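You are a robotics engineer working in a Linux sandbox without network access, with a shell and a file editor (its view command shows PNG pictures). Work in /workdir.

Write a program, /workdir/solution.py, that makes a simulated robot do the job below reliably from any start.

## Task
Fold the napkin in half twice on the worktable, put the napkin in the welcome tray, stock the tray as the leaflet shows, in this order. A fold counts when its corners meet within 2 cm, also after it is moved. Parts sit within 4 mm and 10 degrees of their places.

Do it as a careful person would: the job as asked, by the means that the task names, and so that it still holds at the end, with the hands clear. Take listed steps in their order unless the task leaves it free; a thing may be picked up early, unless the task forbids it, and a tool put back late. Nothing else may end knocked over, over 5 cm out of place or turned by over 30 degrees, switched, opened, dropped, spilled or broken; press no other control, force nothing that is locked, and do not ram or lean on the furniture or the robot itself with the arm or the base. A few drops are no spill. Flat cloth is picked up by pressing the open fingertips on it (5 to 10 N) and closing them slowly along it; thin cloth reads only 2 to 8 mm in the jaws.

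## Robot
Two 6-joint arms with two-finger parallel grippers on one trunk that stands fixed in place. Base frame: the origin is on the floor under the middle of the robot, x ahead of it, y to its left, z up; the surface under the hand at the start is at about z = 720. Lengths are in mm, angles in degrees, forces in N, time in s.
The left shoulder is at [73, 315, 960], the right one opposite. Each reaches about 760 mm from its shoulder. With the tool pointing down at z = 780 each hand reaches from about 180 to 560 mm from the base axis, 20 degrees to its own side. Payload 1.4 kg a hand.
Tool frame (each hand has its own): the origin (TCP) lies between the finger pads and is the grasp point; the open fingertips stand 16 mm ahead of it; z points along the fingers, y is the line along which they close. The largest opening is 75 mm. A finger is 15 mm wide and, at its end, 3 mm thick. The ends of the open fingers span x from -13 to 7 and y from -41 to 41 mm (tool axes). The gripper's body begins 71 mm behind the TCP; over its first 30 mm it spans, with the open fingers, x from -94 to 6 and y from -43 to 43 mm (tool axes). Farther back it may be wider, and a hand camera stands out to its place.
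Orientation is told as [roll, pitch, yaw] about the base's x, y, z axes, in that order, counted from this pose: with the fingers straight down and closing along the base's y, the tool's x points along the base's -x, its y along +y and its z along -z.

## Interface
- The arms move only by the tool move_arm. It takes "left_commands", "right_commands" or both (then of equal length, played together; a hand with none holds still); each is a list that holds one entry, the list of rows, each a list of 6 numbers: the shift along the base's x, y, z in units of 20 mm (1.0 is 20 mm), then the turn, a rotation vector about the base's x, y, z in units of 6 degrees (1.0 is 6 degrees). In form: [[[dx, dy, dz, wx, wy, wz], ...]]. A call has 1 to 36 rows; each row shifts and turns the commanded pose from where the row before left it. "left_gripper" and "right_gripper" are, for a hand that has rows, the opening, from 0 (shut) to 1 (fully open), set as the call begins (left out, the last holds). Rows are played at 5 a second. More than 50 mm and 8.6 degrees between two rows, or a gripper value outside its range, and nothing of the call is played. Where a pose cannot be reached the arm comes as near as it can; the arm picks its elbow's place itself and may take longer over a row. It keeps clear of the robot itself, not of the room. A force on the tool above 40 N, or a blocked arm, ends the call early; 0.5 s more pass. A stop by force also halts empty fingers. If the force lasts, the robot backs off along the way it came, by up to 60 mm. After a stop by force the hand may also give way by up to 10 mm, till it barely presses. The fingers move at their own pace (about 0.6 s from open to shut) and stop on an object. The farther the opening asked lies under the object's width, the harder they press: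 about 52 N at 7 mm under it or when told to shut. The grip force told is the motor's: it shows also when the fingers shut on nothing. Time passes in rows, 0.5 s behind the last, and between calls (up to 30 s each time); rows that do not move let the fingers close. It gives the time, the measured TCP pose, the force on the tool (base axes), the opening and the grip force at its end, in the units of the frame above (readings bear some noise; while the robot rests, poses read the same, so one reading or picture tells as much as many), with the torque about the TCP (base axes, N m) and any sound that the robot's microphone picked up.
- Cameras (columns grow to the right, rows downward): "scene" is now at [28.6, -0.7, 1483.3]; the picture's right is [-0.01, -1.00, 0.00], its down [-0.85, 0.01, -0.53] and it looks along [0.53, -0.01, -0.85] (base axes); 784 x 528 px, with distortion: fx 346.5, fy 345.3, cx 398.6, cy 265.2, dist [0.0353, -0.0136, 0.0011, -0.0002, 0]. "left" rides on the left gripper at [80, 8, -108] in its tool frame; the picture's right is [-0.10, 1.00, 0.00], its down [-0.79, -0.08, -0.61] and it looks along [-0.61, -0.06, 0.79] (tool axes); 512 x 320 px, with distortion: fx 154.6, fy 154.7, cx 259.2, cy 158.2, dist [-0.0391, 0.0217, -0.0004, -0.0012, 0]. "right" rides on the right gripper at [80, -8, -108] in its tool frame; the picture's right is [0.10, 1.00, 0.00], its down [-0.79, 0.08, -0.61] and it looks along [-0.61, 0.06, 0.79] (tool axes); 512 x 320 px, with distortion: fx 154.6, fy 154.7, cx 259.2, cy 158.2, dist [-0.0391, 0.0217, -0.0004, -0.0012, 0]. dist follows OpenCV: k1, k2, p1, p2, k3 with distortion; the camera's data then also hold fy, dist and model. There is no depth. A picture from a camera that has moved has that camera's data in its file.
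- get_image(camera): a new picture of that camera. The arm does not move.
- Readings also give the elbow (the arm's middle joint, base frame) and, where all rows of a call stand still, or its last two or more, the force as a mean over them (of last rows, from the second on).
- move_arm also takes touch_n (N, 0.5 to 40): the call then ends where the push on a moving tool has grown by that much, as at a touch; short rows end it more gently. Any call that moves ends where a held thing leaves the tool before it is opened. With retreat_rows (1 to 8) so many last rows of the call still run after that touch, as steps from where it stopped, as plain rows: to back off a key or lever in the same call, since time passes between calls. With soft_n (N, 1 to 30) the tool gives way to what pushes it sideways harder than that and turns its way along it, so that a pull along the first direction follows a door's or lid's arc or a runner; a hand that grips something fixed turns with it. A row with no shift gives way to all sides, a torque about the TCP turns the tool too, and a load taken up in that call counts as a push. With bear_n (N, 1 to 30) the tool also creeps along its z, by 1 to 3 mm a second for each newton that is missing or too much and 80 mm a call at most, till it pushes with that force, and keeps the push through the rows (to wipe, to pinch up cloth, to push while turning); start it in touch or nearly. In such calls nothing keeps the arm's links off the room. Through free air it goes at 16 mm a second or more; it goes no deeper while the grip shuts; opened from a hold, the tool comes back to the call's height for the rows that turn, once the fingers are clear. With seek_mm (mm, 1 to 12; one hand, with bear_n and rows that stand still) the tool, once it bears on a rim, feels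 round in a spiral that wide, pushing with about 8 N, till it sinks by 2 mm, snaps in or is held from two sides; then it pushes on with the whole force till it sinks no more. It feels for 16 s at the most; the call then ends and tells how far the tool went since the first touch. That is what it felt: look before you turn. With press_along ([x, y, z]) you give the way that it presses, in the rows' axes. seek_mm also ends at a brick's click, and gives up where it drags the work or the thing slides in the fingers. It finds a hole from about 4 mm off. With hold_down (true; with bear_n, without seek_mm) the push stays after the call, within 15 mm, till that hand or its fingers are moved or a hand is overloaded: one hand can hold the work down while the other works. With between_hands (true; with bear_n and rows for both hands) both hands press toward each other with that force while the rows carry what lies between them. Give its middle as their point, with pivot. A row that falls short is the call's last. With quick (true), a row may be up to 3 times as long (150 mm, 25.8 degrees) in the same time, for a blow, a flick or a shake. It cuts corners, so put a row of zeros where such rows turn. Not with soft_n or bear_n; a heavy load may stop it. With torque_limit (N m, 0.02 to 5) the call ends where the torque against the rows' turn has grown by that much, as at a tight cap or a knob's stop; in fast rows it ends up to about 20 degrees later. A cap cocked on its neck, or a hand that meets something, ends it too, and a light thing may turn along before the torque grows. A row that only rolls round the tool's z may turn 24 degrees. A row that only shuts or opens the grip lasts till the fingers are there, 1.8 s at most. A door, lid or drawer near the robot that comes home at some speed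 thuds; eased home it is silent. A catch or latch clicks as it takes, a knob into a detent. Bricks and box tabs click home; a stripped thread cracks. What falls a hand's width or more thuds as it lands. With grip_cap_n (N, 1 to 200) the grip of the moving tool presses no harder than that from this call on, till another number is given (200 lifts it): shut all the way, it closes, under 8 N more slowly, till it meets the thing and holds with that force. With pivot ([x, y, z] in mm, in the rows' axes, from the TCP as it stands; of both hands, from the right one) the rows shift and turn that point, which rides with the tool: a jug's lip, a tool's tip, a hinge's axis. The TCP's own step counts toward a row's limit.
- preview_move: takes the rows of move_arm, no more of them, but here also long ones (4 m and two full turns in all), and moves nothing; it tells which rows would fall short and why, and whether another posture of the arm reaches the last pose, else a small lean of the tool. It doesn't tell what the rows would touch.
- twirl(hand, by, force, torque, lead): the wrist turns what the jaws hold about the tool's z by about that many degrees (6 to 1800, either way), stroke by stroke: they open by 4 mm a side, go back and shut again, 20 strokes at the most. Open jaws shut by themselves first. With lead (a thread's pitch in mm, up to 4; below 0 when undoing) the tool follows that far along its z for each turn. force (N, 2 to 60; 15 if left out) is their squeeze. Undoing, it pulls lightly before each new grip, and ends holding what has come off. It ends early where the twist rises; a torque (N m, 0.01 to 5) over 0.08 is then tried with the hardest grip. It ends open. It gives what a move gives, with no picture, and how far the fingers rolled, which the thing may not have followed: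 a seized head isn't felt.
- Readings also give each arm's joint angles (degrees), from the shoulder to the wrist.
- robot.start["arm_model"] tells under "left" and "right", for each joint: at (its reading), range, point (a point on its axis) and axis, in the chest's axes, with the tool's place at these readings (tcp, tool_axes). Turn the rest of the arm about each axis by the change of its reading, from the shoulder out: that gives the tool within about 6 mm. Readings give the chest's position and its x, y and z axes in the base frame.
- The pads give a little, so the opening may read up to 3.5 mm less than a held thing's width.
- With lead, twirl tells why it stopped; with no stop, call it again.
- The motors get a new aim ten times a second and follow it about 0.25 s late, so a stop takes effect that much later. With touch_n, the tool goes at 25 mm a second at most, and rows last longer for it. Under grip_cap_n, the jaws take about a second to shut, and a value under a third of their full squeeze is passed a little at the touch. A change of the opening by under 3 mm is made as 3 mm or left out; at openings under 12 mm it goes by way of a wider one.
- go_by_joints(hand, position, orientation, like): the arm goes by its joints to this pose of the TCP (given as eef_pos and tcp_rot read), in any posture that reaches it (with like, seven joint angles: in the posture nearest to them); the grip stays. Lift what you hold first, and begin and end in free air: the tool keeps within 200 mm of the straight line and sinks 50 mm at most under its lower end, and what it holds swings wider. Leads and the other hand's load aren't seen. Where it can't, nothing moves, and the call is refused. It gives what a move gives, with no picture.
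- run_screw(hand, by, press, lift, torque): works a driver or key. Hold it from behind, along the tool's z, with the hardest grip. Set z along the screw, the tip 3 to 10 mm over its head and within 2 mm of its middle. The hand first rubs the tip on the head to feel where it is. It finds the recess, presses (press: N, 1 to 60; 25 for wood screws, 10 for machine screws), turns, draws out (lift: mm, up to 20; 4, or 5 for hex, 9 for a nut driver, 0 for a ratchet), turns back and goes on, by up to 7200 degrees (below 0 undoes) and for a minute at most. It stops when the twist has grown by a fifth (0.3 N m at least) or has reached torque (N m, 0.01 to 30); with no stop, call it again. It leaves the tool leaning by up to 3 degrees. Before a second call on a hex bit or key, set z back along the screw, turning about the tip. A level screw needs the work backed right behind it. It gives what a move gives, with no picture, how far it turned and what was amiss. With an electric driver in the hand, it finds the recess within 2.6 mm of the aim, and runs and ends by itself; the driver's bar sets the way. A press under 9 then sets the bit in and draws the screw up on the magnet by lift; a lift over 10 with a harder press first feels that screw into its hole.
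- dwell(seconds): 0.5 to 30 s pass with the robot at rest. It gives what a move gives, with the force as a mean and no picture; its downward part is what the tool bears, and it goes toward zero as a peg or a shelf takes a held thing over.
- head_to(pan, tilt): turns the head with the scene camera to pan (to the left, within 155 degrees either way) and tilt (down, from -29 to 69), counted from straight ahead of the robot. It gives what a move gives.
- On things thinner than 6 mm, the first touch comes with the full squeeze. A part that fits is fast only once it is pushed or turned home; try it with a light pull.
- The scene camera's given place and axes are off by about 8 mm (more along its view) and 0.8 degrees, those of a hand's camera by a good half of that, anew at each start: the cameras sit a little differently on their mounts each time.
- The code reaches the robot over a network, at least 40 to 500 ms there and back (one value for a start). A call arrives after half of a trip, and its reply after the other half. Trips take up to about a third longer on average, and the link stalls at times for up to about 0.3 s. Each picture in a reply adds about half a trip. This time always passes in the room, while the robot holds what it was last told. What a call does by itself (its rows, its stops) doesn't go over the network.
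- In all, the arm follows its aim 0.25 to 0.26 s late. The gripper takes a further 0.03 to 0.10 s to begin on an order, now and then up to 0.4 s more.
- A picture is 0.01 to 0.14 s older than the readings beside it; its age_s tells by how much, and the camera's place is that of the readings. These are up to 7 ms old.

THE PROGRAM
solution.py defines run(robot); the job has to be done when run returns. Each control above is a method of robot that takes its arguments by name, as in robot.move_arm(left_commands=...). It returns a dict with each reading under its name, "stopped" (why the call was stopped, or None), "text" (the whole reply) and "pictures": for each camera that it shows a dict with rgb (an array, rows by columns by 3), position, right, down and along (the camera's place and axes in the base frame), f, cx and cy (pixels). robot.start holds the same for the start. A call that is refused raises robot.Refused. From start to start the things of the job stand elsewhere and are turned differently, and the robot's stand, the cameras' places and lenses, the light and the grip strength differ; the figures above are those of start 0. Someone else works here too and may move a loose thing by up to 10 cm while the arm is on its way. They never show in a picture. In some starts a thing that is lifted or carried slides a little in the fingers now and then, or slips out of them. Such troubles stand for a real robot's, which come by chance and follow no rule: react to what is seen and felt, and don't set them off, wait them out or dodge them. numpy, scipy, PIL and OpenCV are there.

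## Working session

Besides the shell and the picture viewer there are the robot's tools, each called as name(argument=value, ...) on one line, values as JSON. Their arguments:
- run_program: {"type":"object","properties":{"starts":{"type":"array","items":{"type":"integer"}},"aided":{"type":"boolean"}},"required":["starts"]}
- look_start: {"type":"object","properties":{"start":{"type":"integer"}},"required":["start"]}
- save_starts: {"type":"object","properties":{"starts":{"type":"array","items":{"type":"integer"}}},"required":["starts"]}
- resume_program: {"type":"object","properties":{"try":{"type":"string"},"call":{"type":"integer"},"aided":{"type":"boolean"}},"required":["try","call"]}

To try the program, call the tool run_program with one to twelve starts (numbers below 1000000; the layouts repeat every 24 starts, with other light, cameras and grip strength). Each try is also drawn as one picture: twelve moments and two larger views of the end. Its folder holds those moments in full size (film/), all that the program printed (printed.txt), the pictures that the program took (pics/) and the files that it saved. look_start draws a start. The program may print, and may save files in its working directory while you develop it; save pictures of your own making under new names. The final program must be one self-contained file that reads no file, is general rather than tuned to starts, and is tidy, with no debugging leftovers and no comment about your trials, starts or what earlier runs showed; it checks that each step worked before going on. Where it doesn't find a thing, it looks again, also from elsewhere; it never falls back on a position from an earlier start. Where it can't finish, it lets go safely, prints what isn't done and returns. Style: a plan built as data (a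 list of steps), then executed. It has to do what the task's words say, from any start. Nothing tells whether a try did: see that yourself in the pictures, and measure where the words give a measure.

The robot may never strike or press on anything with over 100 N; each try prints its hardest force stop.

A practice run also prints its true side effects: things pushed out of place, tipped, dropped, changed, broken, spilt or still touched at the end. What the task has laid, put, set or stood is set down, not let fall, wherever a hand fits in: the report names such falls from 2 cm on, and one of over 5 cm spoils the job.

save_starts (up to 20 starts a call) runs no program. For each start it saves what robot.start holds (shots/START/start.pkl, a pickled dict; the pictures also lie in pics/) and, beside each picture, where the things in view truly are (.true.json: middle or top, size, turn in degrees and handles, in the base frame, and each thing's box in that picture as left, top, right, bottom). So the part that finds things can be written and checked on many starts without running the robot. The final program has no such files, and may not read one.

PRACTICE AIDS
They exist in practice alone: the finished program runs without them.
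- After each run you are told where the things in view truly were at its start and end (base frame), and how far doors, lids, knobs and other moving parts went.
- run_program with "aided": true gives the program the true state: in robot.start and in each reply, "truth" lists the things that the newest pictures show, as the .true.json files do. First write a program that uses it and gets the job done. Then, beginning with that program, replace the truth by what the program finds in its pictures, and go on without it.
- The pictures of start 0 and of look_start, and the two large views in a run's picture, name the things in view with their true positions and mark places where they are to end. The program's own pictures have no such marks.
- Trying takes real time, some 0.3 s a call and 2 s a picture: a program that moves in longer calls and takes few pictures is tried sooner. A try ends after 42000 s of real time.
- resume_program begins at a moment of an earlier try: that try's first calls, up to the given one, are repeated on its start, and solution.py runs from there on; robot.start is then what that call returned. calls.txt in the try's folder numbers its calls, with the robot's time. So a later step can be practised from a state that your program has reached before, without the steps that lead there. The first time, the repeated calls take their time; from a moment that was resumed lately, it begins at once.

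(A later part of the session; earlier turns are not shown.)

```bash
cd /workdir/dev; cat src/k_hands.py src/e_models.py
```

```text
# ---------------------------------------------------------------- moving about

# The point of the shut fingers that touches the table.
NIB = np.array([5.0, 0.0, 13.0])
TRAVEL_Z = 880.0
ARM_GAP = 24.0
HEAD_POSES = [(0, 58), (0, 53), (-8, 60), (8, 60)]


def nib_of(pose):
    return pose[0] + pose[1] @ NIB


def by_nib(point, R):
    return point - R @ NIB, R


class Worker:
    """The robot at its table: pictures, and ways through the room."""

    def __init__(self, robot):
        self.body = Body(robot)
        self.left, self.right = self.arms = self.body.arms
        self.head = self.table = self.tray = self.board = self.leaflet = self.cloth = None
        self.wanted, self.loose, self.seated = [], [], {}

    @property
    def parts(self):
        return self.loose + [Part(kind, Tray.seat(self.tray.rack, pocket)) for pocket, kind in self.seated.items()]

    def things(self, but=None):
        return [solid for thing in [self.tray, self.board, self.leaflet] + self.parts if thing is not but for solid in thing.solids()]

    def solids(self, but=None):
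        return furniture(self.table) + self.things(but) if self.tray else []

    def floor(self, points):
        return np.maximum(self.board.floor(points), self.tray.floor(points))

    def covered(self, eye):
        """The cells of the map that the large things hide from a point."""
        return grow(hidden(eye, self.table, [self.tray.hull] + self.board.solids() + self.leaflet.solids()), 3)

    def other(self, arm):
        return self.right if arm is self.left else self.left

    def room(self, arm, q, opening):
        """How far an arm is from the things around it, and all of it but the fingers from the table."""
        middles, radii = arm.shape(q, opening)
        return min(clearance((middles, radii), self.solids()), (middles[:, 2] - radii)[2 * len(FINGER):].min() - TABLE_Z)

    def leaned(self, arm, point, R, margin=7.0, least=-30, room=-1e3, opening=30.0):
        """The pose with the nib at a point, leaned outward from `R` as little as reach and room allow."""
        axis = np.cross(unit(flat(point) - arm.chain.base), Z)
        for lean in sorted(range(least, 90, 5), key=abs):
            pose = by_nib(point, turn(np.radians(lean) * axis) @ R)
            q = arm.joints(pose, margin=margin)
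            if q is not None and (room < 0 or self.room(arm, q, opening) > room):
                return pose
        raise Trouble(f'the {arm.name} hand cannot reach {point.round()}')

    @staticmethod
    def gap(poses, opening):
        """How far hands at these poses are from each other."""
        shapes = [arm.shape(arm.joints(pose, margin=1), opening) for arm, pose in poses.items()]
        return gap_between(*shapes) if len(shapes) > 1 else np.inf

    def raised(self, arm, pose, by):
        try:
            return self.leaned(arm, nib_of(pose) + by * Z, pose[1], 5.0, room=10.0)
        except Trouble:
            return self.leaned(arm, nib_of(pose) + by * Z, pose[1], 3.0)

    def tracks_apart(self, tracks):
        """Whether the arms keep clear of each other when they follow these tracks together."""
        shapes = []
        for arm in self.arms:
            track = tracks.get(arm, np.array([arm.q, arm.q]))
            marks = arm.effort(track, 40)
            shapes.append([arm.shape(q, arm.opening) for q in resampled(track, marks, np.linspace(0, marks[-1], 16))])
        gaps = [gap_between(*two) for two in zip(*shapes)]
        return min(gaps) > min(ARM_GAP + 12, gaps[0], gaps[-1]) - 4

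    def way_over(self, arm, goal, aside):
        """A joint track to a pose, over everything that stands on the table, that comes in from `aside` mm to the arm's side."""
        ends = [arm.pose, goal] + [self.leaned(arm, nib_of(goal) + aside * arm.side * Y, goal[1], 3.0)] * (aside > 0)
        for extra in (0, 40, 80, 130, 180):
            start, end, *beside = [self.raised(arm, pose, max(TRAVEL_Z + extra - nib_of(pose)[2], 0)) for pose in ends]
            over = arm.along_joints(*[arm.joints(pose, margin=1) for pose in (start, *beside, end)])
            if min(clearance(arm.shape(q, FULL_OPENING), self.solids()) for q in over[min(2, len(over) - 1)::2]) > 12:
                break
        down = [arm.joints(blend(end, goal, t), margin=1) for t in (0.5, 1)]
        return arm.along_joints(*over[1:], *[q for q in down if q is not None])

    def part_hands(self):
        """Moves the hands apart, one at a time, where they block each other."""
        for arm, attempt in itertools.product(self.arms, range(3)):
            other, moves = self.other(arm), []
            for way in map(unit, itertools.product((-1, 0, 1), (0, arm.side), (0, 1))):
                pose = shifted(arm.pose, 35 * way)
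                q = arm.joints(pose)
                if q is not None and way.any() and clearance(arm.shape(q, arm.opening), self.solids()) > 3:
                    moves.append((gap_between(arm.shape(q, arm.opening), other.shape(other.q, other.opening)), q))
            for _, q in sorted(moves, key=lambda move: -move[0])[:5]:
                if not self.body.play({arm: arm.along_joints(q)}, pace=15):
                    break

    def travel(self, goals, grips=None):
        try:
            self.go_over(goals, grips)
        except Trouble:
            self.part_hands()
            self.go_over(goals, grips)

    def go_over(self, goals, grips):
        """Takes hands to poses by their joints."""
        low = [arm for arm in goals if nib_of(arm.pose)[2] < TRAVEL_Z - 15]
        if low:
            self.body.move({arm: [self.raised(arm, arm.pose, TRAVEL_Z - nib_of(arm.pose)[2])] for arm in low}, rest=0)
        for aside in (0, 80, 160):
            tracks = {arm: self.way_over(arm, goal, aside) for arm, goal in goals.items()}
            if self.tracks_apart(tracks):
                return self.body.follow(tracks, pace=40, grips=grips)
            for a, b in itertools.permutations(goals, 2):
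                if self.tracks_apart({a: tracks[a]}) and self.tracks_apart({a: tracks[a][[-1, -1]], b: tracks[b]}):
                    for arm in (a, b):
                        self.body.follow({arm: tracks[arm]}, pace=40, grips=grips)
                    return None
        self.body.move({arm: [self.leaned(arm, nib_of(arm.pose) + 120 * arm.side * Y, arm.pose[1], 3.0)] for arm in goals})
        self.body.follow({arm: self.way_over(arm, goal, 160) for arm, goal in goals.items()}, pace=40, grips=grips)

    @staticmethod
    def parking(*arms):
        """The goals that take hands out of the head's view of the table."""
        goals = {arm: (np.array([150, arm.side * 555, 1000.0]), tool(arm.side * 70, 10)) for arm in arms}
        return {arm: goal for arm, goal in goals.items() if norm(goal[0] - arm.pose[0]) > 40}

    def park(self):
        if self.parking(*self.arms):
            self.travel(self.parking(*self.arms))

    def overview(self):
        return self.body.picture('scene').placed(self.head.p, self.head.R)

    def look(self, arm):
        return self.body.look(arm, self.table, self.covered(arm.view_from(arm.pose, arm.camera).p))

    def survey(self, kinds):
        """Maps the table, finds the things on it, and lets the arms learn where they truly are."""
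        self.wanted = list(kinds)
        self.park()
        for pan, tilt in HEAD_POSES:
            try:
                self.body.call('head_to', pan=pan, tilt=tilt)
                self.head, middle = level_on_table(self.body.picture('scene'))
                self.table = TableMap(middle)
                self.table.add(self.head, self.table.known)
                self.find_large_things(self.head)
                break
            except Trouble as trouble:
                complaint = trouble
        else:
            raise complaint
        self.table.known &= ~self.covered(self.head.p)
        self.observe()
        middle = self.cloth.middle if self.cloth else np.r_[self.table.low[0] + 200, 0, 0]
        for back, aside, heights, yaw in ((90, 135, [900], 25), (40, 135, [890], -10), (100, 125, [800, 840, 890], -20)):
            goals = {}
            for arm, z in itertools.product(self.arms, heights):
                if arm not in goals or self.room(arm, arm.joints(goals[arm]), FULL_OPENING) < 25:
                    goals[arm] = self.leaned(arm, at_height(middle + [-back, arm.side * aside, 0], z), tool(-arm.side * yaw))
            self.travel(goals)
            for arm in self.arms:
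                self.look(arm)

    def find_large_things(self, view):
        behind = np.any([np.zeros(view.rgb.shape[:2], bool)] + [part.pixels(view) for part in self.parts], axis=0)
        leaflet = Leaflet.find(Votes(view, self.table), self.table, self.leaflet, behind)
        votes = Votes(view, self.table, ignored=silhouette(view, leaflet.solids()))
        self.leaflet, self.board, self.tray = leaflet, Board.find(votes, self.table, self.board, behind), Tray.find(votes, self.table, self.tray, behind)

    def observe(self):
        """Parks the hands and brings what is known of the things up to date with a head picture."""
        self.park()
        view = self.overview()
        self.find_large_things(view)
        self.table.add(view, self.covered(view.p))
        self.cloth = find_cloth(view, self.table, grow(hidden(view.p, self.table, self.things()), 1))
        ignored = grow(silhouette(view, self.leaflet.solids()), 1)
        for part in self.parts[len(self.loose):]:
            ignored |= grow(part.pixels(view), 1)
        if self.cloth:
            ignored |= grow(cv2.fillPoly(np.zeros(ignored.shape, np.uint8), [np.round(view.project(self.cloth.outline)).astype(np.int32)], 1), 2)
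        felt, known = grow(silhouette(view, self.board.solids()), 1), self.loose
        for mask in (ignored | silhouette(view, [self.tray.hull]), ignored):
            self.loose = find_parts(Votes(view, self.table, 22, mask, felt), self.table, self.floor, self.wanted, known)
            if not self.seated or all(part.score > SURE / 2 for part in self.loose):
                break
        self.cloth = find_cloth(view, self.table, grow(hidden(view.p, self.table, self.things()), 1))
# ---------------------------------------------------------------- finding rigid things in pictures

# Colours against the table's wood: the logarithms of red over green, of green over blue and of the light,
# then how much each of them varies.
COLOURS = {
    'wood': (0.00, 0.00, -0.10, 0.05, 0.06, 0.30), 'peg': (0.04, -0.04, -0.12, 0.05, 0.06, 0.24),
    'rack': (0.21, 0.17, -0.15, 0.05, 0.07, 0.25), 'felt': (-0.16, -0.28, -0.30, 0.04, 0.05, 0.18),
    'paper': (-0.19, -0.32, 0.25, 0.05, 0.05, 0.18), 'label': (-0.12, -0.21, 0.05, 0.06, 0.07, 0.22),
    'brown': (0.19, -0.06, -0.50, 0.08, 0.08, 0.18), 'crimson': (0.42, -0.15, -0.78, 0.20, 0.10, 0.24),
    'red': (0.88, -0.20, -0.58, 0.20, 0.10, 0.22), 'orange': (0.42, 0.58, -0.22, 0.11, 0.28, 0.20),
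    'amber': (0.08, 0.55, -0.25, 0.09, 0.32, 0.22), 'yellow': (0.01, 0.92, 0.00, 0.05, 0.26, 0.18),
    'brass': (0.09, 0.48, -0.62, 0.10, 0.28, 0.22), 'green': (-0.55, 0.06, -0.82, 0.18, 0.12, 0.28),
    'pewter': (-0.13, -0.23, -0.48, 0.08, 0.11, 0.30), 'hollow': (-0.19, -0.32, -1.25, 0.06, 0.07, 0.38)}


def tints(rgb):
    L = logs(rgb)
    return np.dstack([L[..., 0] - L[..., 1], L[..., 1] - L[..., 2], L[..., :2].mean(-1)])


class Votes:
    """How much each pixel of a view speaks for a colour rather than for the wood, or for what lies within `around` pixels."""

    def __init__(self, view, table, around=0, ignored=None, felt=False):
        points = table.points[::4, ::4][table.known[::4, ::4]]
        uv = view.project(points)
        wood = sample(tints(view.rgb), uv[view.shows(uv) & ((points - view.p) @ view.R[:, 2] > 20)])
        wood = np.median(wood[wood[:, 1] > 0.2], axis=0)
        self.view, self.tints, self.maps = view, tints(view.rgb) - wood, {}
        self.ground = 0.03 + 0.5 * self.density(*np.split(np.array(COLOURS['wood']), 2))
        if around:
            nearby = tints(cv2.medianBlur(view.rgb, 2 * int(around) + 1)) - wood
            self.ground += 0.5 * self.density(nearby - [0, 0, 0.1], np.array([0.04, 0.05, 0.22]))
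        self.ground += 0.5 * felt * self.density(*np.split(np.array(COLOURS['felt']), 2))
        self.counts = np.ones(self.ground.shape, np.float32) if ignored is None else 1 - ignored.astype(np.float32)

    def density(self, mean, spread):
        gaps = (self.tints - mean) / spread
        gaps[..., 0] *= np.where((gaps[..., 0] < 0) & (self.view.rgb[..., 0] > 245), 0.4, 1)
        return (1 + (gaps ** 2).sum(-1) / 5) ** -4 / (15 * spread.prod())

    def __getitem__(self, colour):
        if colour.startswith('not '):
            return -self[colour[4:]]
        if colour not in self.maps:
            ratio = self.density(*np.split(np.array(COLOURS[colour]), 2)) / self.ground
            self.maps[colour] = np.pad((self.counts * np.tanh(np.log(ratio) / 3))[1:-1, 1:-1].astype(np.float32), 1)
        return self.maps[colour]

    def borders(self):
        """For eight directions, how clearly the colour changes in that direction at each pixel."""
        image = blur(self.view.rgb, 0.8)
        slopes = [(g - 0.6 * g.mean(-1, keepdims=True)) / np.sqrt(image.mean(-1, keepdims=True) + 20) for g in np.gradient(image, axis=(1, 0))]
        sizes = np.array([np.linalg.norm(math.cos(a) * slopes[0] + math.sin(a) * slopes[1], axis=-1) for a in np.arange(8) * np.pi / 8])
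        return (np.tanh(np.maximum(sizes - 0.7 * np.roll(sizes, 4, axis=0), 0) / 0.5) - 0.3).astype(np.float32) * self.counts

    def outlines(self, edges, places, R):
        """How well edges, turned by `R`, fit at each of some places."""
        a, b = (self.view.project(places.mean(0) + points @ R.T) for points in (edges[:, 0], edges[:, 0] + edges[:, 1]))
        ways = np.round(np.arctan2(*(b - a).T[::-1]) * 8 / np.pi + 4).astype(int) % 8
        uv, long = self.view.project(places[:, None] + edges[:, 0] @ R.T), np.linalg.norm(b - a, axis=1)
        return sum(sample(self.borders[way], uv[:, ways == way]) @ long[ways == way] for way in set(ways)) / np.percentile(long, 90)

    def without(self, pixels):
        """The votes with these pixels, which are explained, counting against everything."""
        rest = copy.copy(self)
        rest.maps = {colour: np.where(np.pad(pixels[1:-1, 1:-1], 1), np.minimum(votes, -0.1), votes) for colour, votes in self.maps.items()}
        rest.borders = np.where(shrink(pixels, 1), -0.3, self.borders).astype(np.float32)
        return rest

    def scores(self, skin, places, R):
        """How well a skin, turned by `R`, fits at each of some places: the area that it explains less the area that it does not."""
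        uv = self.view.project(places[:, None] + skin.points @ R.T)
        areas = np.maximum(skin.normals @ R.T @ unit(self.view.p - places.mean(0)), 0)
        return sum(sample(self[colour], uv[:, own]) @ areas[own] for colour in set(skin.colours) for own in [skin.colours == colour])

    def peaks(self, colours, points, size, count):
        """The points of a level grid, a CELL apart, round which all the colours gather most."""
        uv = self.view.project(points)
        near = np.prod([ndimage.gaussian_filter(np.maximum(sample(self[colour], uv), 0) ** 2, size / CELL, mode='constant') + 0.01
                        for colour in colours], axis=0)
        tops = near == ndimage.maximum_filter(near, int(2 * size / CELL) + 1)
        return points[tops][np.argsort(-near[tops])[:count]]

    def search(self, model, posed, middle, reach, step, yaws, edge_width=0.0):
        """The best score and pose of a model within `reach` of `middle`. `posed(places, yaw)` gives its origins and its axes.

        Its edges count like strips `edge_width` wide.
        """
        def best(places, yaw, grain):
            origins, R = posed(places, yaw)
            eye = (self.view.p - origins.mean(0)) @ R
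            scores = self.scores(model.skin(eye, grain), origins, R)
            if edge_width:
                scores += edge_width * grain * self.outlines(model.edges(eye, grain), origins, R)
            return scores.max(), places[scores.argmax()], yaw, (origins[scores.argmax()], R)

        def grid(reach, step):
            return np.array([[x, y, 0] for x, y in itertools.product(np.arange(-reach, reach + 0.01, step), repeat=2)])

        tries = sorted((best(middle + grid(reach, step), yaw, step) for yaw in yaws), key=lambda t: -t[0])[:3]
        spin = abs(yaws[1] - yaws[0]) if len(yaws) > 1 else 0
        for shrunk in (2, 4):
            tries = [max((best(place + grid(2 * step / shrunk, step / shrunk), yaw + change, step * 0.6)
                          for change in {-spin / shrunk, 0, spin / shrunk}), key=lambda t: t[0]) for _, place, yaw, _ in tries]
        return max(((score, pose) for score, _, _, pose in tries), key=lambda t: t[0])


@dataclass
class Skin:
    """Samples of a surface: their points, their normals scaled by their areas, and their colours."""
    points: np.ndarray
    normals: np.ndarray
    colours: np.ndarray


def joined(skins):
    return Skin(*map(np.concatenate, zip(*(vars(skin).values() for skin in skins))))


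def patch(outline, origin, a, b, colour, step):
    """A flat polygon whose outline is given along the axes `a` and `b`."""
    outline = np.array(outline, np.float32)
    low, high = outline.min(0), outline.max(0)
    counts = np.ceil((high - low) / step)
    grid = [(i, j) for i, j in itertools.product(*(l + (np.arange(n) + 0.5) * (h - l) / n for l, h, n in zip(low, high, counts)))
            if cv2.pointPolygonTest(outline, (i, j), False) >= 0]
    area = cv2.contourArea(outline) / len(grid)
    return Skin(origin + np.array(grid) @ [a, b], np.tile(area * np.cross(a, b), (len(grid), 1)), np.full(len(grid), colour, object))


def rectangle(left, right, low, high):
    return [(left, low), (right, low), (right, high), (left, high)]


def circle(radius, step):
    """Unit vectors round the z axis, a step apart at this radius."""
    a = np.linspace(0, 2 * np.pi, max(int(2 * np.pi * radius / step), 3), endpoint=False)
    return np.c_[np.cos(a), np.sin(a), 0 * a]


def strokes(corners, step):
    """Points on a closed chain of straight lines, and the lines' directions there."""
    lines = [(a + t * (b - a), unit(b - a)) for a, b in zip(corners, np.roll(corners, -1, axis=0))
             for n in [int(np.ceil(norm(b - a) / step))] for t in (np.arange(n) + 0.5) / n]
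    return np.array(lines)


@dataclass(eq=False)
class Kind:
    """A part's shape above the middle of its foot: a turned profile of (height, radius, colour up to there),
    and perhaps a slab (outline in x and z, thickness, colour). Lying, its foot is at `rest` = (height, tilt).

    It can be taken by its `grips`, the best first: (height, width, the hand's yaw, or None for end to end).
    """
    name: str
    profile: list
    rest: tuple
    grips: list
    slab: tuple = None
    squeeze: float = 25.0

    @property
    def widest(self):
        return max(r for _, r, _ in self.profile)

    @property
    def height(self):
        return max([self.profile[-1][0]] + [z for _, z in self.slab[0]] if self.slab else [self.profile[-1][0]])

    @property
    def colours(self):
        return {colour for _, _, colour in self.profile + [self.slab] * bool(self.slab)} - {'peg'}

    def radius(self, z):
        return np.interp(z, *np.array([(z, r) for z, r, _ in self.profile]).T, left=-1, right=-1)

    def contains(self, points):
        inside = np.hypot(points[..., 0], points[..., 1]) < self.radius(points[..., 2]) - 0.3
        if self.slab:
            mask = cv2.fillPoly(np.zeros((400, 400), np.uint8), [np.round((np.array(self.slab[0]) + [50, 0]) * 4).astype(np.int32)], 1)
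            cells = np.clip(np.round((points[..., ::2] + [50, 0]) * 4), 0, 399).astype(int)
            inside |= shrink(mask, 2)[cells[..., 1], cells[..., 0]] & (np.abs(points[..., 1]) < self.slab[1] / 2 - 0.3)
        return inside

    def unhidden(self, points, eye):
        ways = (eye - points) / np.linalg.norm(eye - points, axis=-1, keepdims=True)
        return ~self.contains(points + np.geomspace(1.5, 60, 14)[:, None, None] * ways).any(0)

    @functools.cache
    def whole_skin(self, step):
        pieces = []
        for (z0, r0, _), (z1, r1, colour) in itertools.pairwise(self.profile):
            long = math.hypot(z1 - z0, r1 - r0)
            n = max(round(long / step), 1)
            for t in (np.arange(n) + 0.5) / n:
                r = r0 + t * (r1 - r0)
                ways = circle(r, step)
                normals = ((z1 - z0) * ways - (r1 - r0) * Z) * 2 * np.pi * r / len(ways) / n
                pieces.append(Skin(r * ways + (z0 + t * (z1 - z0)) * Z, normals, np.full(len(ways), colour, object)))
        if self.slab:
            outline, thick, colour = self.slab
            pieces += [patch(outline, -side * thick / 2 * Y, side * X, Z, colour, step) for side in (-1, 1)]
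            for a, b in itertools.pairwise(np.array(outline + outline[:1]) @ [X, Z]):
                pieces.append(patch(rectangle(-thick / 2, thick / 2, 0, norm(b - a)), a, Y, unit(b - a), colour, step))
        return joined(pieces)

    def skin(self, eye, step):
        """What is seen of it from a point."""
        whole = self.whole_skin(step)
        seen = (((eye - whole.points) * whole.normals).sum(1) > 0) & self.unhidden(whole.points, eye)
        return Skin(whole.points[seen], whole.normals[seen], whole.colours[seen])

    def edges(self, eye, step=2.0):
        """Points on the rims, borders and outlines that are seen from a point, and their directions."""
        edges = []
        for (z0, r0, below), (z1, r1, above) in itertools.pairwise(self.profile):
            ways = circle(r0, step)
            if r0 > 0 and (below != above or z0 == z1 or z0 == 0):
                edges += zip(r0 * ways + z0 * Z, np.cross(Z, ways))
            cosine = (r0 + (r1 - r0) / (z1 - z0) * (eye[2] - z0)) / math.hypot(*eye[:2]) if z1 > z0 + 3 else 1
            for side in (-1, 1) if abs(cosine) < 1 else ():
                way = heading(bearing(eye) + side * np.degrees(np.arccos(cosine)))
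                line = strokes(np.array([r0 * way + z0 * Z, r1 * way + z1 * Z]), step)
                edges += list(line[:len(line) // 2])
        for side in (-1, 1) if self.slab else ():
            edges += list(strokes(np.array(self.slab[0]) @ [X, Z] + side * self.slab[1] / 2 * Y, step))
        edges = np.array(edges)
        return edges[self.unhidden(edges[:, 0], eye)]


def jar(name, jam, lid):
    return Kind(name, [(0, 0, jam), (0, 19.3, jam), (13.5, 20, jam), (31, 20, 'label'), (36, 20, jam), (48, 20, lid), (48, 0, lid)],
                (20, 90), [(36, 40, 0), (14, 40, 0), (24, 48, None)])


LOBE = [(0, 26), (14, 38), (18.5, 44), (19, 51), (15.5, 57.5), (9, 60), (3, 58), (0, 55.5)]
FLASK = Kind('flask', [(0, 0, 'brown'), (0, 19.5, 'brown'), (29, 20, 'brown'), (64.5, 20, 'label'), (78, 19.7, 'brown'), (94, 9.3, 'brown'),
                       (112, 9.3, 'brown'), (112, 10, 'red'), (122, 10, 'red'), (122, 0, 'red')], (20, 90), [(66, 40, 0), (48, 40, 0), (20, 40, 0)])
CRANBERRY = jar('cranberry jar', 'crimson', 'red')
APRICOT = jar('apricot jar', 'orange', 'orange')
HONEY = jar('honey jar', 'amber', 'yellow')
CUP = Kind('cup', [(0, 0, 'pewter'), (0, 14.3, 'pewter'), (44, 17.9, 'pewter'), (44, 16.5, 'pewter'), (44, 0, 'hollow')],
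           (14.5, 86), [(33, 35, 0), (14, 32, 0)], squeeze=18.0)
BELL = Kind('bell', [(0, 0, 'brass'), (0, 15.7, 'brass'), (24, 15.6, 'brass'), (40, 9.3, 'brass'), (40, 0, 'brass')], (16, 90),
            [(50, 6, 0), (25, 31, 90), (25, 31, 0), (25, 31, 45), (25, 31, 135)], (rectangle(-8.2, 8.2, 40, 55.7), 6.0, 'green'))
HEART = Kind('heart', [(0, 0, 'peg'), (0, 11, 'peg'), (22, 11, 'peg'), (22, 0, 'peg')], (14.5, 99),
             [(46, 9, 0), (48, 38, 90), (12, 22, 90)], (LOBE + [(-x, z) for x, z in LOBE[-2:0:-1]], 9.0, 'red'))


def nudged(pose, step):
    return pose[0] + step[:3], turn(step[3:]) @ pose[1]


def fit_edges(view, edges, pose, spread, axes=np.eye(3), reaches=(4, 3, 2.5, 2, 1.5, 1.5), hidden_by=None):
    """Moves a thing till its edges lie on those of a picture. `spread` is how far it may be from `pose`, in mm and
    degrees along and about `axes`. Returns the pose and the share of the edges that are found."""
    image, frame = blur(view.rgb, 0.6), np.kron(np.eye(2), axes)
    scale, step = np.r_[spread[:3], np.radians(spread[3:])], np.zeros(6)

    def pixels(step, points=edges[:, 0]):
        p, R = nudged(pose, frame @ (step * scale))
        return view.project(p + points @ R.T)

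    for reach in reaches:
        uv = pixels(step)
        along = pixels(step, edges[:, 0] + edges[:, 1]) - uv
        long = np.linalg.norm(along, axis=1)
        across = along[:, ::-1] * [1, -1] / long[:, None]
        s = np.arange(-reach - 1, reach + 1.1, 0.25)
        colours = np.mean([sample(image, (uv + k * along / long[:, None])[:, None] + s[:, None] * across[:, None]) for k in (-1, 0, 1)], axis=0)
        slope = np.gradient(colours, 0.25, axis=1)
        slope = np.linalg.norm(slope - 0.6 * slope.mean(-1, keepdims=True), axis=-1)
        slope = ndimage.gaussian_filter1d(slope, 1.5, axis=1) / np.sqrt(colours.mean((1, 2)) + 20)[:, None]
        peaks = (slope >= ndimage.maximum_filter1d(slope, 5, axis=1)) * (np.abs(s) <= reach)
        best = (peaks * np.sqrt(slope) * np.exp(-(s / reach) ** 2)).argmax(1).clip(1, len(s) - 2)
        a, b, c = (slope[np.arange(len(uv)), best + k] for k in (-1, 0, 1))
        gap = s[best] + 0.125 * np.clip((c - a) / np.maximum(2 * b - a - c, 1e-6), -1, 1)
        usable = view.shows(uv, 4) & (True if hidden_by is None else sample(hidden_by.astype(np.float32), uv) < 0.5)
        clear = np.clip(b / 0.4 - 0.25, 0, 1) * peaks.any(1) * usable
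        J = np.array([((pixels(step + 0.01 * d) - uv) * across).sum(1) / 0.01 for d in np.eye(6)]).T
        change = np.zeros(6)
        for _ in range(4):
            w = clear * long / (1 + ((gap - J @ change) / (0.3 * reach)) ** 2)
            change = np.linalg.solve(J.T * w @ J + np.eye(6), J.T @ (w * gap) - step)
        step += change
    found = (clear * long * (np.abs(gap - J @ change) < 0.7)).sum() / max((long * usable).sum(), 1)
    return nudged(pose, frame @ (step * scale)), found
```

```bash
cd /workdir/dev; cat src/f_things.py src/d_room.py
```

```text
# ---------------------------------------------------------------- the things on the table

TRAY_HALF = np.array([114.0, 178.0])
RIM = 8.0
RIM_Z = 748.0
BED_Z = 726.0
BED_LONG = 214.0
RACK_Z = 737.5
RACK_START = RIM + BED_LONG - TRAY_HALF[1]
# The rack's pockets, row by row from its outer edge: x, y and radius in the tray's axes.
POCKETS = [(-82.5, 145.3, 21.4), (-27.5, 145.3, 21.4), (27.5, 145.3, 21.4), (82.5, 145.3, 21.4),
           (-82.1, 77.2, 16.4), (-27.0, 77.2, 17.4), (29.0, 77.2, 12.4), (82.1, 77.2, 16.4)]
BOARD_HALF = np.array([85.0, 150.0])
BOARD_Z = 729.0
EDGE_WIDTH = 6.0
# A part's score in a head picture from which on it is surely there.
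SURE = 500.0
LEAFLET_SIZE = (420.0, 297.0)
LEAFLET_UP = np.array([0.0, 0.5, 0.866])


@dataclass
class Flat:
    """A thing that stands flat on the table, with its middle and its turn."""
    centre: np.ndarray
    yaw: float
    fit: float = 1.0

    @property
    def axes(self):
        return turn(np.radians(self.yaw) * Z)

    @property
    def pose(self):
        return flat(self.centre), self.axes

    def at(self, x, y, z):
        return at_height(self.centre + self.axes @ [x, y, 0], z)

    def box(self, left, right, low, high, top):
        return Solid(self.at((left + right) / 2, (low + high) / 2, (TABLE_Z + top) / 2), self.axes,
                     np.array([right - left, high - low, top - TABLE_Z]) / 2)

    def fitted(self, view, hidden_by):
        edges = self.edges((view.p - self.pose[0]) @ self.axes)
        pose, fit = fit_edges(view, edges, self.pose, np.array([5, 5, 0.1, 0.01, 0.01, 2]), reaches=(3, 2, 1.5, 1.5), hidden_by=hidden_by)
        return type(self)(pose[0], bearing(pose[1][:, 0]), fit)

    @classmethod
    def find(cls, votes, table, known, hidden_by):
        """The thing in a head picture. Where it is `known` and no other place fits clearly better, it stays."""
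        def posed(places, yaw):
            R = turn(np.radians(yaw) * Z)
            return places * [1, 1, 0] - R @ flat(cls.KEY), R

        still = known and known.fitted(votes.view, hidden_by)
        if known and still.fit > 0.8 * known.fit:
            return replace(still, fit=known.fit)
        middle = votes.peaks([cls.COLOUR], table.points + (cls.KEY[2] - TABLE_Z) * Z, 0.8 * cls.REACH, 1)[0]
        poses = [votes.search(cls, posed, middle, cls.REACH, 12, yaws)[1] for yaws in cls.YAWS]
        best = max((cls(p, bearing(R[:, 0])).fitted(votes.view, hidden_by) for p, R in poses), key=lambda thing: thing.fit)
        if known:
            return best if best.fit > max(still.fit + 0.15, 0.45) else known
        if best.fit < 0.45:
            raise Trouble(f'the {cls.__name__.lower()} is not seen')
        return best


class Tray(Flat):
    """The welcome tray. In its own axes x runs along the rack's rows and y points to the rack."""
    COLOUR, KEY, REACH = 'rack', np.array([0, (RACK_START + TRAY_HALF[1]) / 2, RACK_Z]), 60
    YAWS = range(0, 180, 10), range(180, 360, 10)
    RACK = rectangle(-TRAY_HALF[0], TRAY_HALF[0], RACK_START, TRAY_HALF[1])

    @classmethod
    @functools.cache
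    def whole_skin(cls, step):
        skin = patch(cls.RACK, RACK_Z * Z, X, Y, 'rack', step / 2)
        for x, y, r in POCKETS:
            skin.normals[np.hypot(*(skin.points[:, :2] - [x, y]).T) < r - 3] *= 0
            skin.colours[np.hypot(*(skin.points[:, :2] - [x, y]).T) < r - 3] = 'wood'
        return skin

    @classmethod
    def skin(cls, eye, step):
        return cls.whole_skin(step)

    @classmethod
    def edges(cls, eye, step=3.0):
        """The rack's outline and the rims of its pockets as seen from a point: where a wall shows, its foot instead."""
        lines = strokes(np.array(cls.RACK) @ [X, Y] + RACK_Z * Z, 2 * step)
        lines = np.concatenate([lines, np.cross(lines[:, 1], Z)[:, None]], axis=1)
        ways = np.vstack([circle(r, step) for _, _, r in POCKETS])
        middles = np.array([(x, y, RACK_Z, r) for x, y, r in POCKETS for _ in circle(r, step)])
        rims = np.stack([middles[:, :3] + middles[:, 3:] * ways, np.cross(Z, ways), -ways], axis=1)
        edges = np.vstack([lines, rims])
        return edges[((eye - edges[:, 0]) * edges[:, 2]).sum(1) < 0.1 * np.linalg.norm(eye - edges[:, 0], axis=1), :2]

    @property
    def bed(self):
        return self.at(0, RACK_START - BED_LONG / 2, BED_Z)

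    @property
    def rack(self):
        """The pose of the middle of the rack's top."""
        return self.at(*self.KEY), self.axes

    @property
    def hull(self):
        return self.box(*np.outer(TRAY_HALF, (-1, 1)).ravel(), RIM_Z)

    def rack_seen(self, view, guess, hidden_by, shifts=(0,)):
        """The rack's pose near a guess as a hand's picture shows it, and how well it fits."""
        edges = self.edges((view.p - guess[0]) @ guess[1] + self.KEY) - [self.KEY, 0 * Z]
        return max((fit_edges(view, edges, shifted(guess, flat(shift)), np.array([5, 5, 3, 1, 1, 3]), reaches=(5, 4, 3, 2, 1.5, 1.5), hidden_by=hidden_by)
                    for shift in itertools.product(shifts, repeat=2)), key=lambda fit: fit[1])

    @classmethod
    def seat(cls, rack, pocket):
        """The pose of a part that sits in a pocket."""
        return rack[0] + rack[1] @ (at_height(POCKETS[pocket], BED_Z) - cls.KEY), rack[1]

    def floor(self, points):
        x, y, _ = np.moveaxis((points - self.centre) @ self.axes, -1, 0)
        return np.where((np.abs(x) < TRAY_HALF[0]) & (np.abs(y) < TRAY_HALF[1]), np.where(y > RACK_START, RACK_Z, BED_Z + 7), TABLE_Z)

    def solids(self):
        w, h = TRAY_HALF
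        return [self.box(-w, RIM - w, -h, RACK_START, RIM_Z), self.box(w - RIM, w, -h, RACK_START, RIM_Z),
                self.box(-w, w, -h, RIM - h, RIM_Z), self.box(-w, w, RACK_START, h, RACK_Z)]


class Board(Flat):
    """The pantry board on which the parts wait."""
    COLOUR, KEY, REACH = 'felt', BOARD_Z * Z, 84
    YAWS = [range(-180, 0, 10)]
    FELT = rectangle(*np.outer(BOARD_HALF - 6, (-1, 1)).ravel())

    @classmethod
    @functools.cache
    def whole_skin(cls, step):
        return patch(cls.FELT, BOARD_Z * Z, X, Y, 'felt', step)

    @classmethod
    def skin(cls, eye, step):
        return cls.whole_skin(step)

    @classmethod
    def edges(cls, eye):
        return strokes(np.array(cls.FELT) @ [X, Y] + BOARD_Z * Z, 6)

    def floor(self, points):
        """The height on which things stand at these points."""
        return np.where((np.abs(((points - self.centre) @ self.axes)[..., :2]) < BOARD_HALF + 8).all(-1), BOARD_Z, TABLE_Z)

    def solids(self):
        return [self.box(*np.outer(BOARD_HALF, (-1, 1)).ravel(), BOARD_Z)]


class Leaflet(Flat):
    """The leaflet, which leans back from its lower edge."""
    COLOUR, KEY, REACH = 'paper', (TABLE_Z + 4) * Z + LEAFLET_SIZE[1] / 2 * LEAFLET_UP, 156
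    YAWS = [range(-130, -49, 8)]
    SHEET = rectangle(*np.outer(LEAFLET_SIZE, (-0.5, 0.5)).ravel())

    @classmethod
    @functools.cache
    def whole_skin(cls, step):
        w, h = np.array(LEAFLET_SIZE) / 2
        strips = [(-w, w, -h, 40 - h, 'paper'), (-w, 40 - w, 40 - h, h, 'paper'), (w - 40, w, 40 - h, h, 'paper'), (-w, w, -h - 40, -h, 'not paper'),
                  (-w - 40, -w, -h, h, 'not paper'), (w, w + 40, -h, h, 'not paper')]
        return joined(patch(rectangle(*box), cls.KEY, X, LEAFLET_UP, colour, step) for *box, colour in strips)

    @classmethod
    def skin(cls, eye, step):
        return cls.whole_skin(step)

    @classmethod
    def edges(cls, eye):
        return strokes(np.array(cls.SHEET) @ [X, LEAFLET_UP] + cls.KEY, 10)

    def solids(self):
        back = np.cross(LEAFLET_UP, X)
        return [Solid(self.at(*(self.KEY + 20 * back)), self.axes @ np.array([X, LEAFLET_UP, -back]).T, np.r_[LEAFLET_SIZE, 40] / 2)]


@dataclass(eq=False)
class Part:
    """A part with the pose of its foot."""
    kind: Kind
    pose: tuple
    fit: float = 1.0
    score: float = 0.0

    @property
    def middle(self):
        return self.pose[0] + self.pose[1][:, 2] * self.kind.height / 2

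    @property
    def lying(self):
        return bool(self.pose[1][2, 2] < 0.7)

    def solids(self):
        (p, R), (top, _, _), radius = self.pose, self.kind.profile[-1], self.kind.widest
        solids = [Solid(p + R[:, 2] * top / 2, R, np.array([radius, radius, top / 2]), True)]
        if self.kind.slab:
            half = np.array([np.max(self.kind.slab[0], axis=0)[0], self.kind.slab[1] / 2, (self.kind.height - top) / 2])
            solids.append(Solid(p + R[:, 2] * (top + half[2]), R, half))
        return solids

    def seen_from(self, view):
        return (view.p - self.pose[0]) @ self.pose[1]

    def pixels(self, view):
        points = self.pose[0] + self.kind.whole_skin(3.0).points @ self.pose[1].T
        return cv2.fillConvexPoly(np.zeros(view.rgb.shape[:2], np.uint8), cv2.convexHull(np.round(view.project(points)).astype(np.int32)), 1) > 0

    def fitted(self, view, spread, **options):
        pose, fit = fit_edges(view, self.kind.edges(self.seen_from(view)), self.pose, spread, **options)
        return replace(self, pose=pose, fit=fit)

    def scored(self, votes):
        eye, placed = self.seen_from(votes.view), (self.pose[0][None], self.pose[1])
        score = votes.scores(self.kind.skin(eye, 3.0), *placed) + 3.0 * EDGE_WIDTH * votes.outlines(self.kind.edges(eye, 3.0), *placed)
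        return replace(self, score=score[0] * self.fit)


def resting(kind, lying, floor):
    """For a search: the poses of a part that stands or lies with its middle over given places."""
    def posed(places, yaw):
        R = turn(np.radians(yaw) * Z) @ turn(np.radians(lying * kind.rest[1]) * X)
        return places * [1, 1, 0] - flat(R[:, 2]) * kind.height / 2 + (floor(places) + lying * kind.rest[0])[:, None] * Z, R
    return posed


def sightings(votes, kind, middle, floor, reach, step):
    """A part near a point, once standing and once lying."""
    view, found = votes.view, []
    for lying, yaws in ((False, range(0, 180, 30) if kind.slab else [0]), (True, range(0, 360, 20))):
        start = flat(view.on_plane(view.project(middle), floor(middle) + (kind.rest[0] if lying else kind.height / 2)))
        part = Part(kind, votes.search(kind, resting(kind, lying, floor), start, reach, step, yaws, EDGE_WIDTH)[1])
        found.append(part.fitted(view, np.array([2, 2, 0.1, 0.1, 0.1, 3]), reaches=(1.5, 1.5)).scored(votes))
    return found


def close_sighting(votes, expected, floor, hand):
    """A part near where it is expected in a hand's picture, in which the pixels `hand` are hidden."""
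    view, kind, found = votes.view, expected.kind, []
    for part in sightings(votes, kind, expected.middle, floor, 20, 4) + [expected]:
        middle, (_, R) = part.middle, part.pose
        tries = [part.pose]
        if part.lying:
            spins = [turn(np.radians(a) * Z) for a in (-20, 20, 160, 180, 200)]
            tries += [resting(kind, True, floor)(middle[None], bearing((spin @ R)[:, 0])) for spin in spins]
        for p, R in tries:
            guess = Part(kind, (p.ravel(), R))
            for spread in ([4, 4, 0.5, 1, 1, 10], [2, 2, 2, 4, 4, 4]):
                guess = guess.fitted(view, np.array(spread), reaches=(4, 3, 2, 1.5), hidden_by=hand)
                found.append(guess.scored(votes))
    return max(found, key=lambda part: part.score * part.fit ** 2 * (1 - 0.5 * part.pose[1][2, 2] * math.hypot(*part.pose[1][2, :2])))


def silhouette(view, solids):
    """The pixels that solids cover."""
    mask = np.zeros(view.rgb.shape[:2], np.uint8)
    for solid in solids:
        cv2.fillConvexPoly(mask, cv2.convexHull(np.round(view.project(solid.corners())).astype(np.int32)), 1)
    return mask > 0


def find_parts(votes, table, floor, kinds, known):
    """The best sighting for each of the kinds in a head picture, so that no two claim the same spot.

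    A kind is searched for unless its `known` parts still show where they were.
    """
    points = table.points[:300, 20:-10] + [-20, 0, 26]
    choices = [replace(part, score=part.fitted(votes.view, np.array([2, 2, 0.1, 0.1, 0.1, 3]), reaches=(1.5, 1.5)).scored(votes).score)
               for part in known]
    for kind in dict.fromkeys(kinds):
        if sum(part.kind is kind and part.score > SURE for part in choices) < kinds.count(kind):
            for peak in votes.peaks(kind.colours, points, 6 + kind.height / 6, 3 + 3 * kinds.count(kind)):
                choices += sightings(votes, kind, peak, floor, 6 * (2 + kind.height // 40), 6)
    found, wanted = [], list(kinds)
    while wanted:
        choices = [part for part in choices if part.kind in wanted]
        if not choices:
            break
        best = max(choices, key=lambda part: part.score)
        found.append(best)
        wanted.remove(best.kind)
        votes = votes.without(best.pixels(votes.view))
        choices = [part.scored(votes) if norm(part.middle - best.middle) < 130 else part for part in choices]
    return found
# ---------------------------------------------------------------- solids and clearances


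@dataclass
class Solid:
    """A box, or a cylinder along its own z."""
    centre: np.ndarray
    axes: np.ndarray
    half: np.ndarray
    round: bool = False

    def distance(self, points):
        c = np.abs((points - self.centre) @ self.axes)
        d = np.stack([np.hypot(c[..., 0], c[..., 1]), c[..., 2]], -1) - self.half[1:] if self.round else c - self.half
        return np.linalg.norm(np.maximum(d, 0), axis=-1) + np.minimum(d.max(-1), 0)

    def corners(self):
        return self.centre + (np.array(list(itertools.product((-1, 1), repeat=3))) * self.half) @ self.axes.T


def block(low, high):
    return Solid((np.array(low) + high) / 2, np.eye(3), (np.array(high) - low) / 2)


def furniture(table):
    """The robot's platform and the cabinets beside the table."""
    (near, right), (_, left) = table.low, table.high
    return [block([-300, -430, 600], [186, 430, 872]),
            block([near + 280, left, 600], [1500, 1500, 865]), block([near + 280, -1500, 600], [1500, right, 865])]


def clearance(spheres, solids):
    middles, radii = spheres
    return min([(solid.distance(middles) - radii).min() for solid in solids], default=1e3)


def gap_between(a, b):
    return (np.linalg.norm(a[0][:, None] - b[0][None], axis=-1) - a[1][:, None] - b[1][None]).min()


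def hidden(eye, table, solids):
    """The cells of the map that solids hide from a point above."""
    mask = np.zeros(table.known.shape, np.uint8)
    for solid in solids:
        d = np.minimum(solid.corners() - eye, [np.inf, np.inf, -20])
        cells = ((eye + d * (TABLE_Z - eye[2]) / d[:, 2:])[:, :2] - table.low) / CELL
        cv2.fillConvexPoly(mask, cv2.convexHull(np.round(cells[:, ::-1]).astype(np.int32)), 1)
    return mask > 0
```

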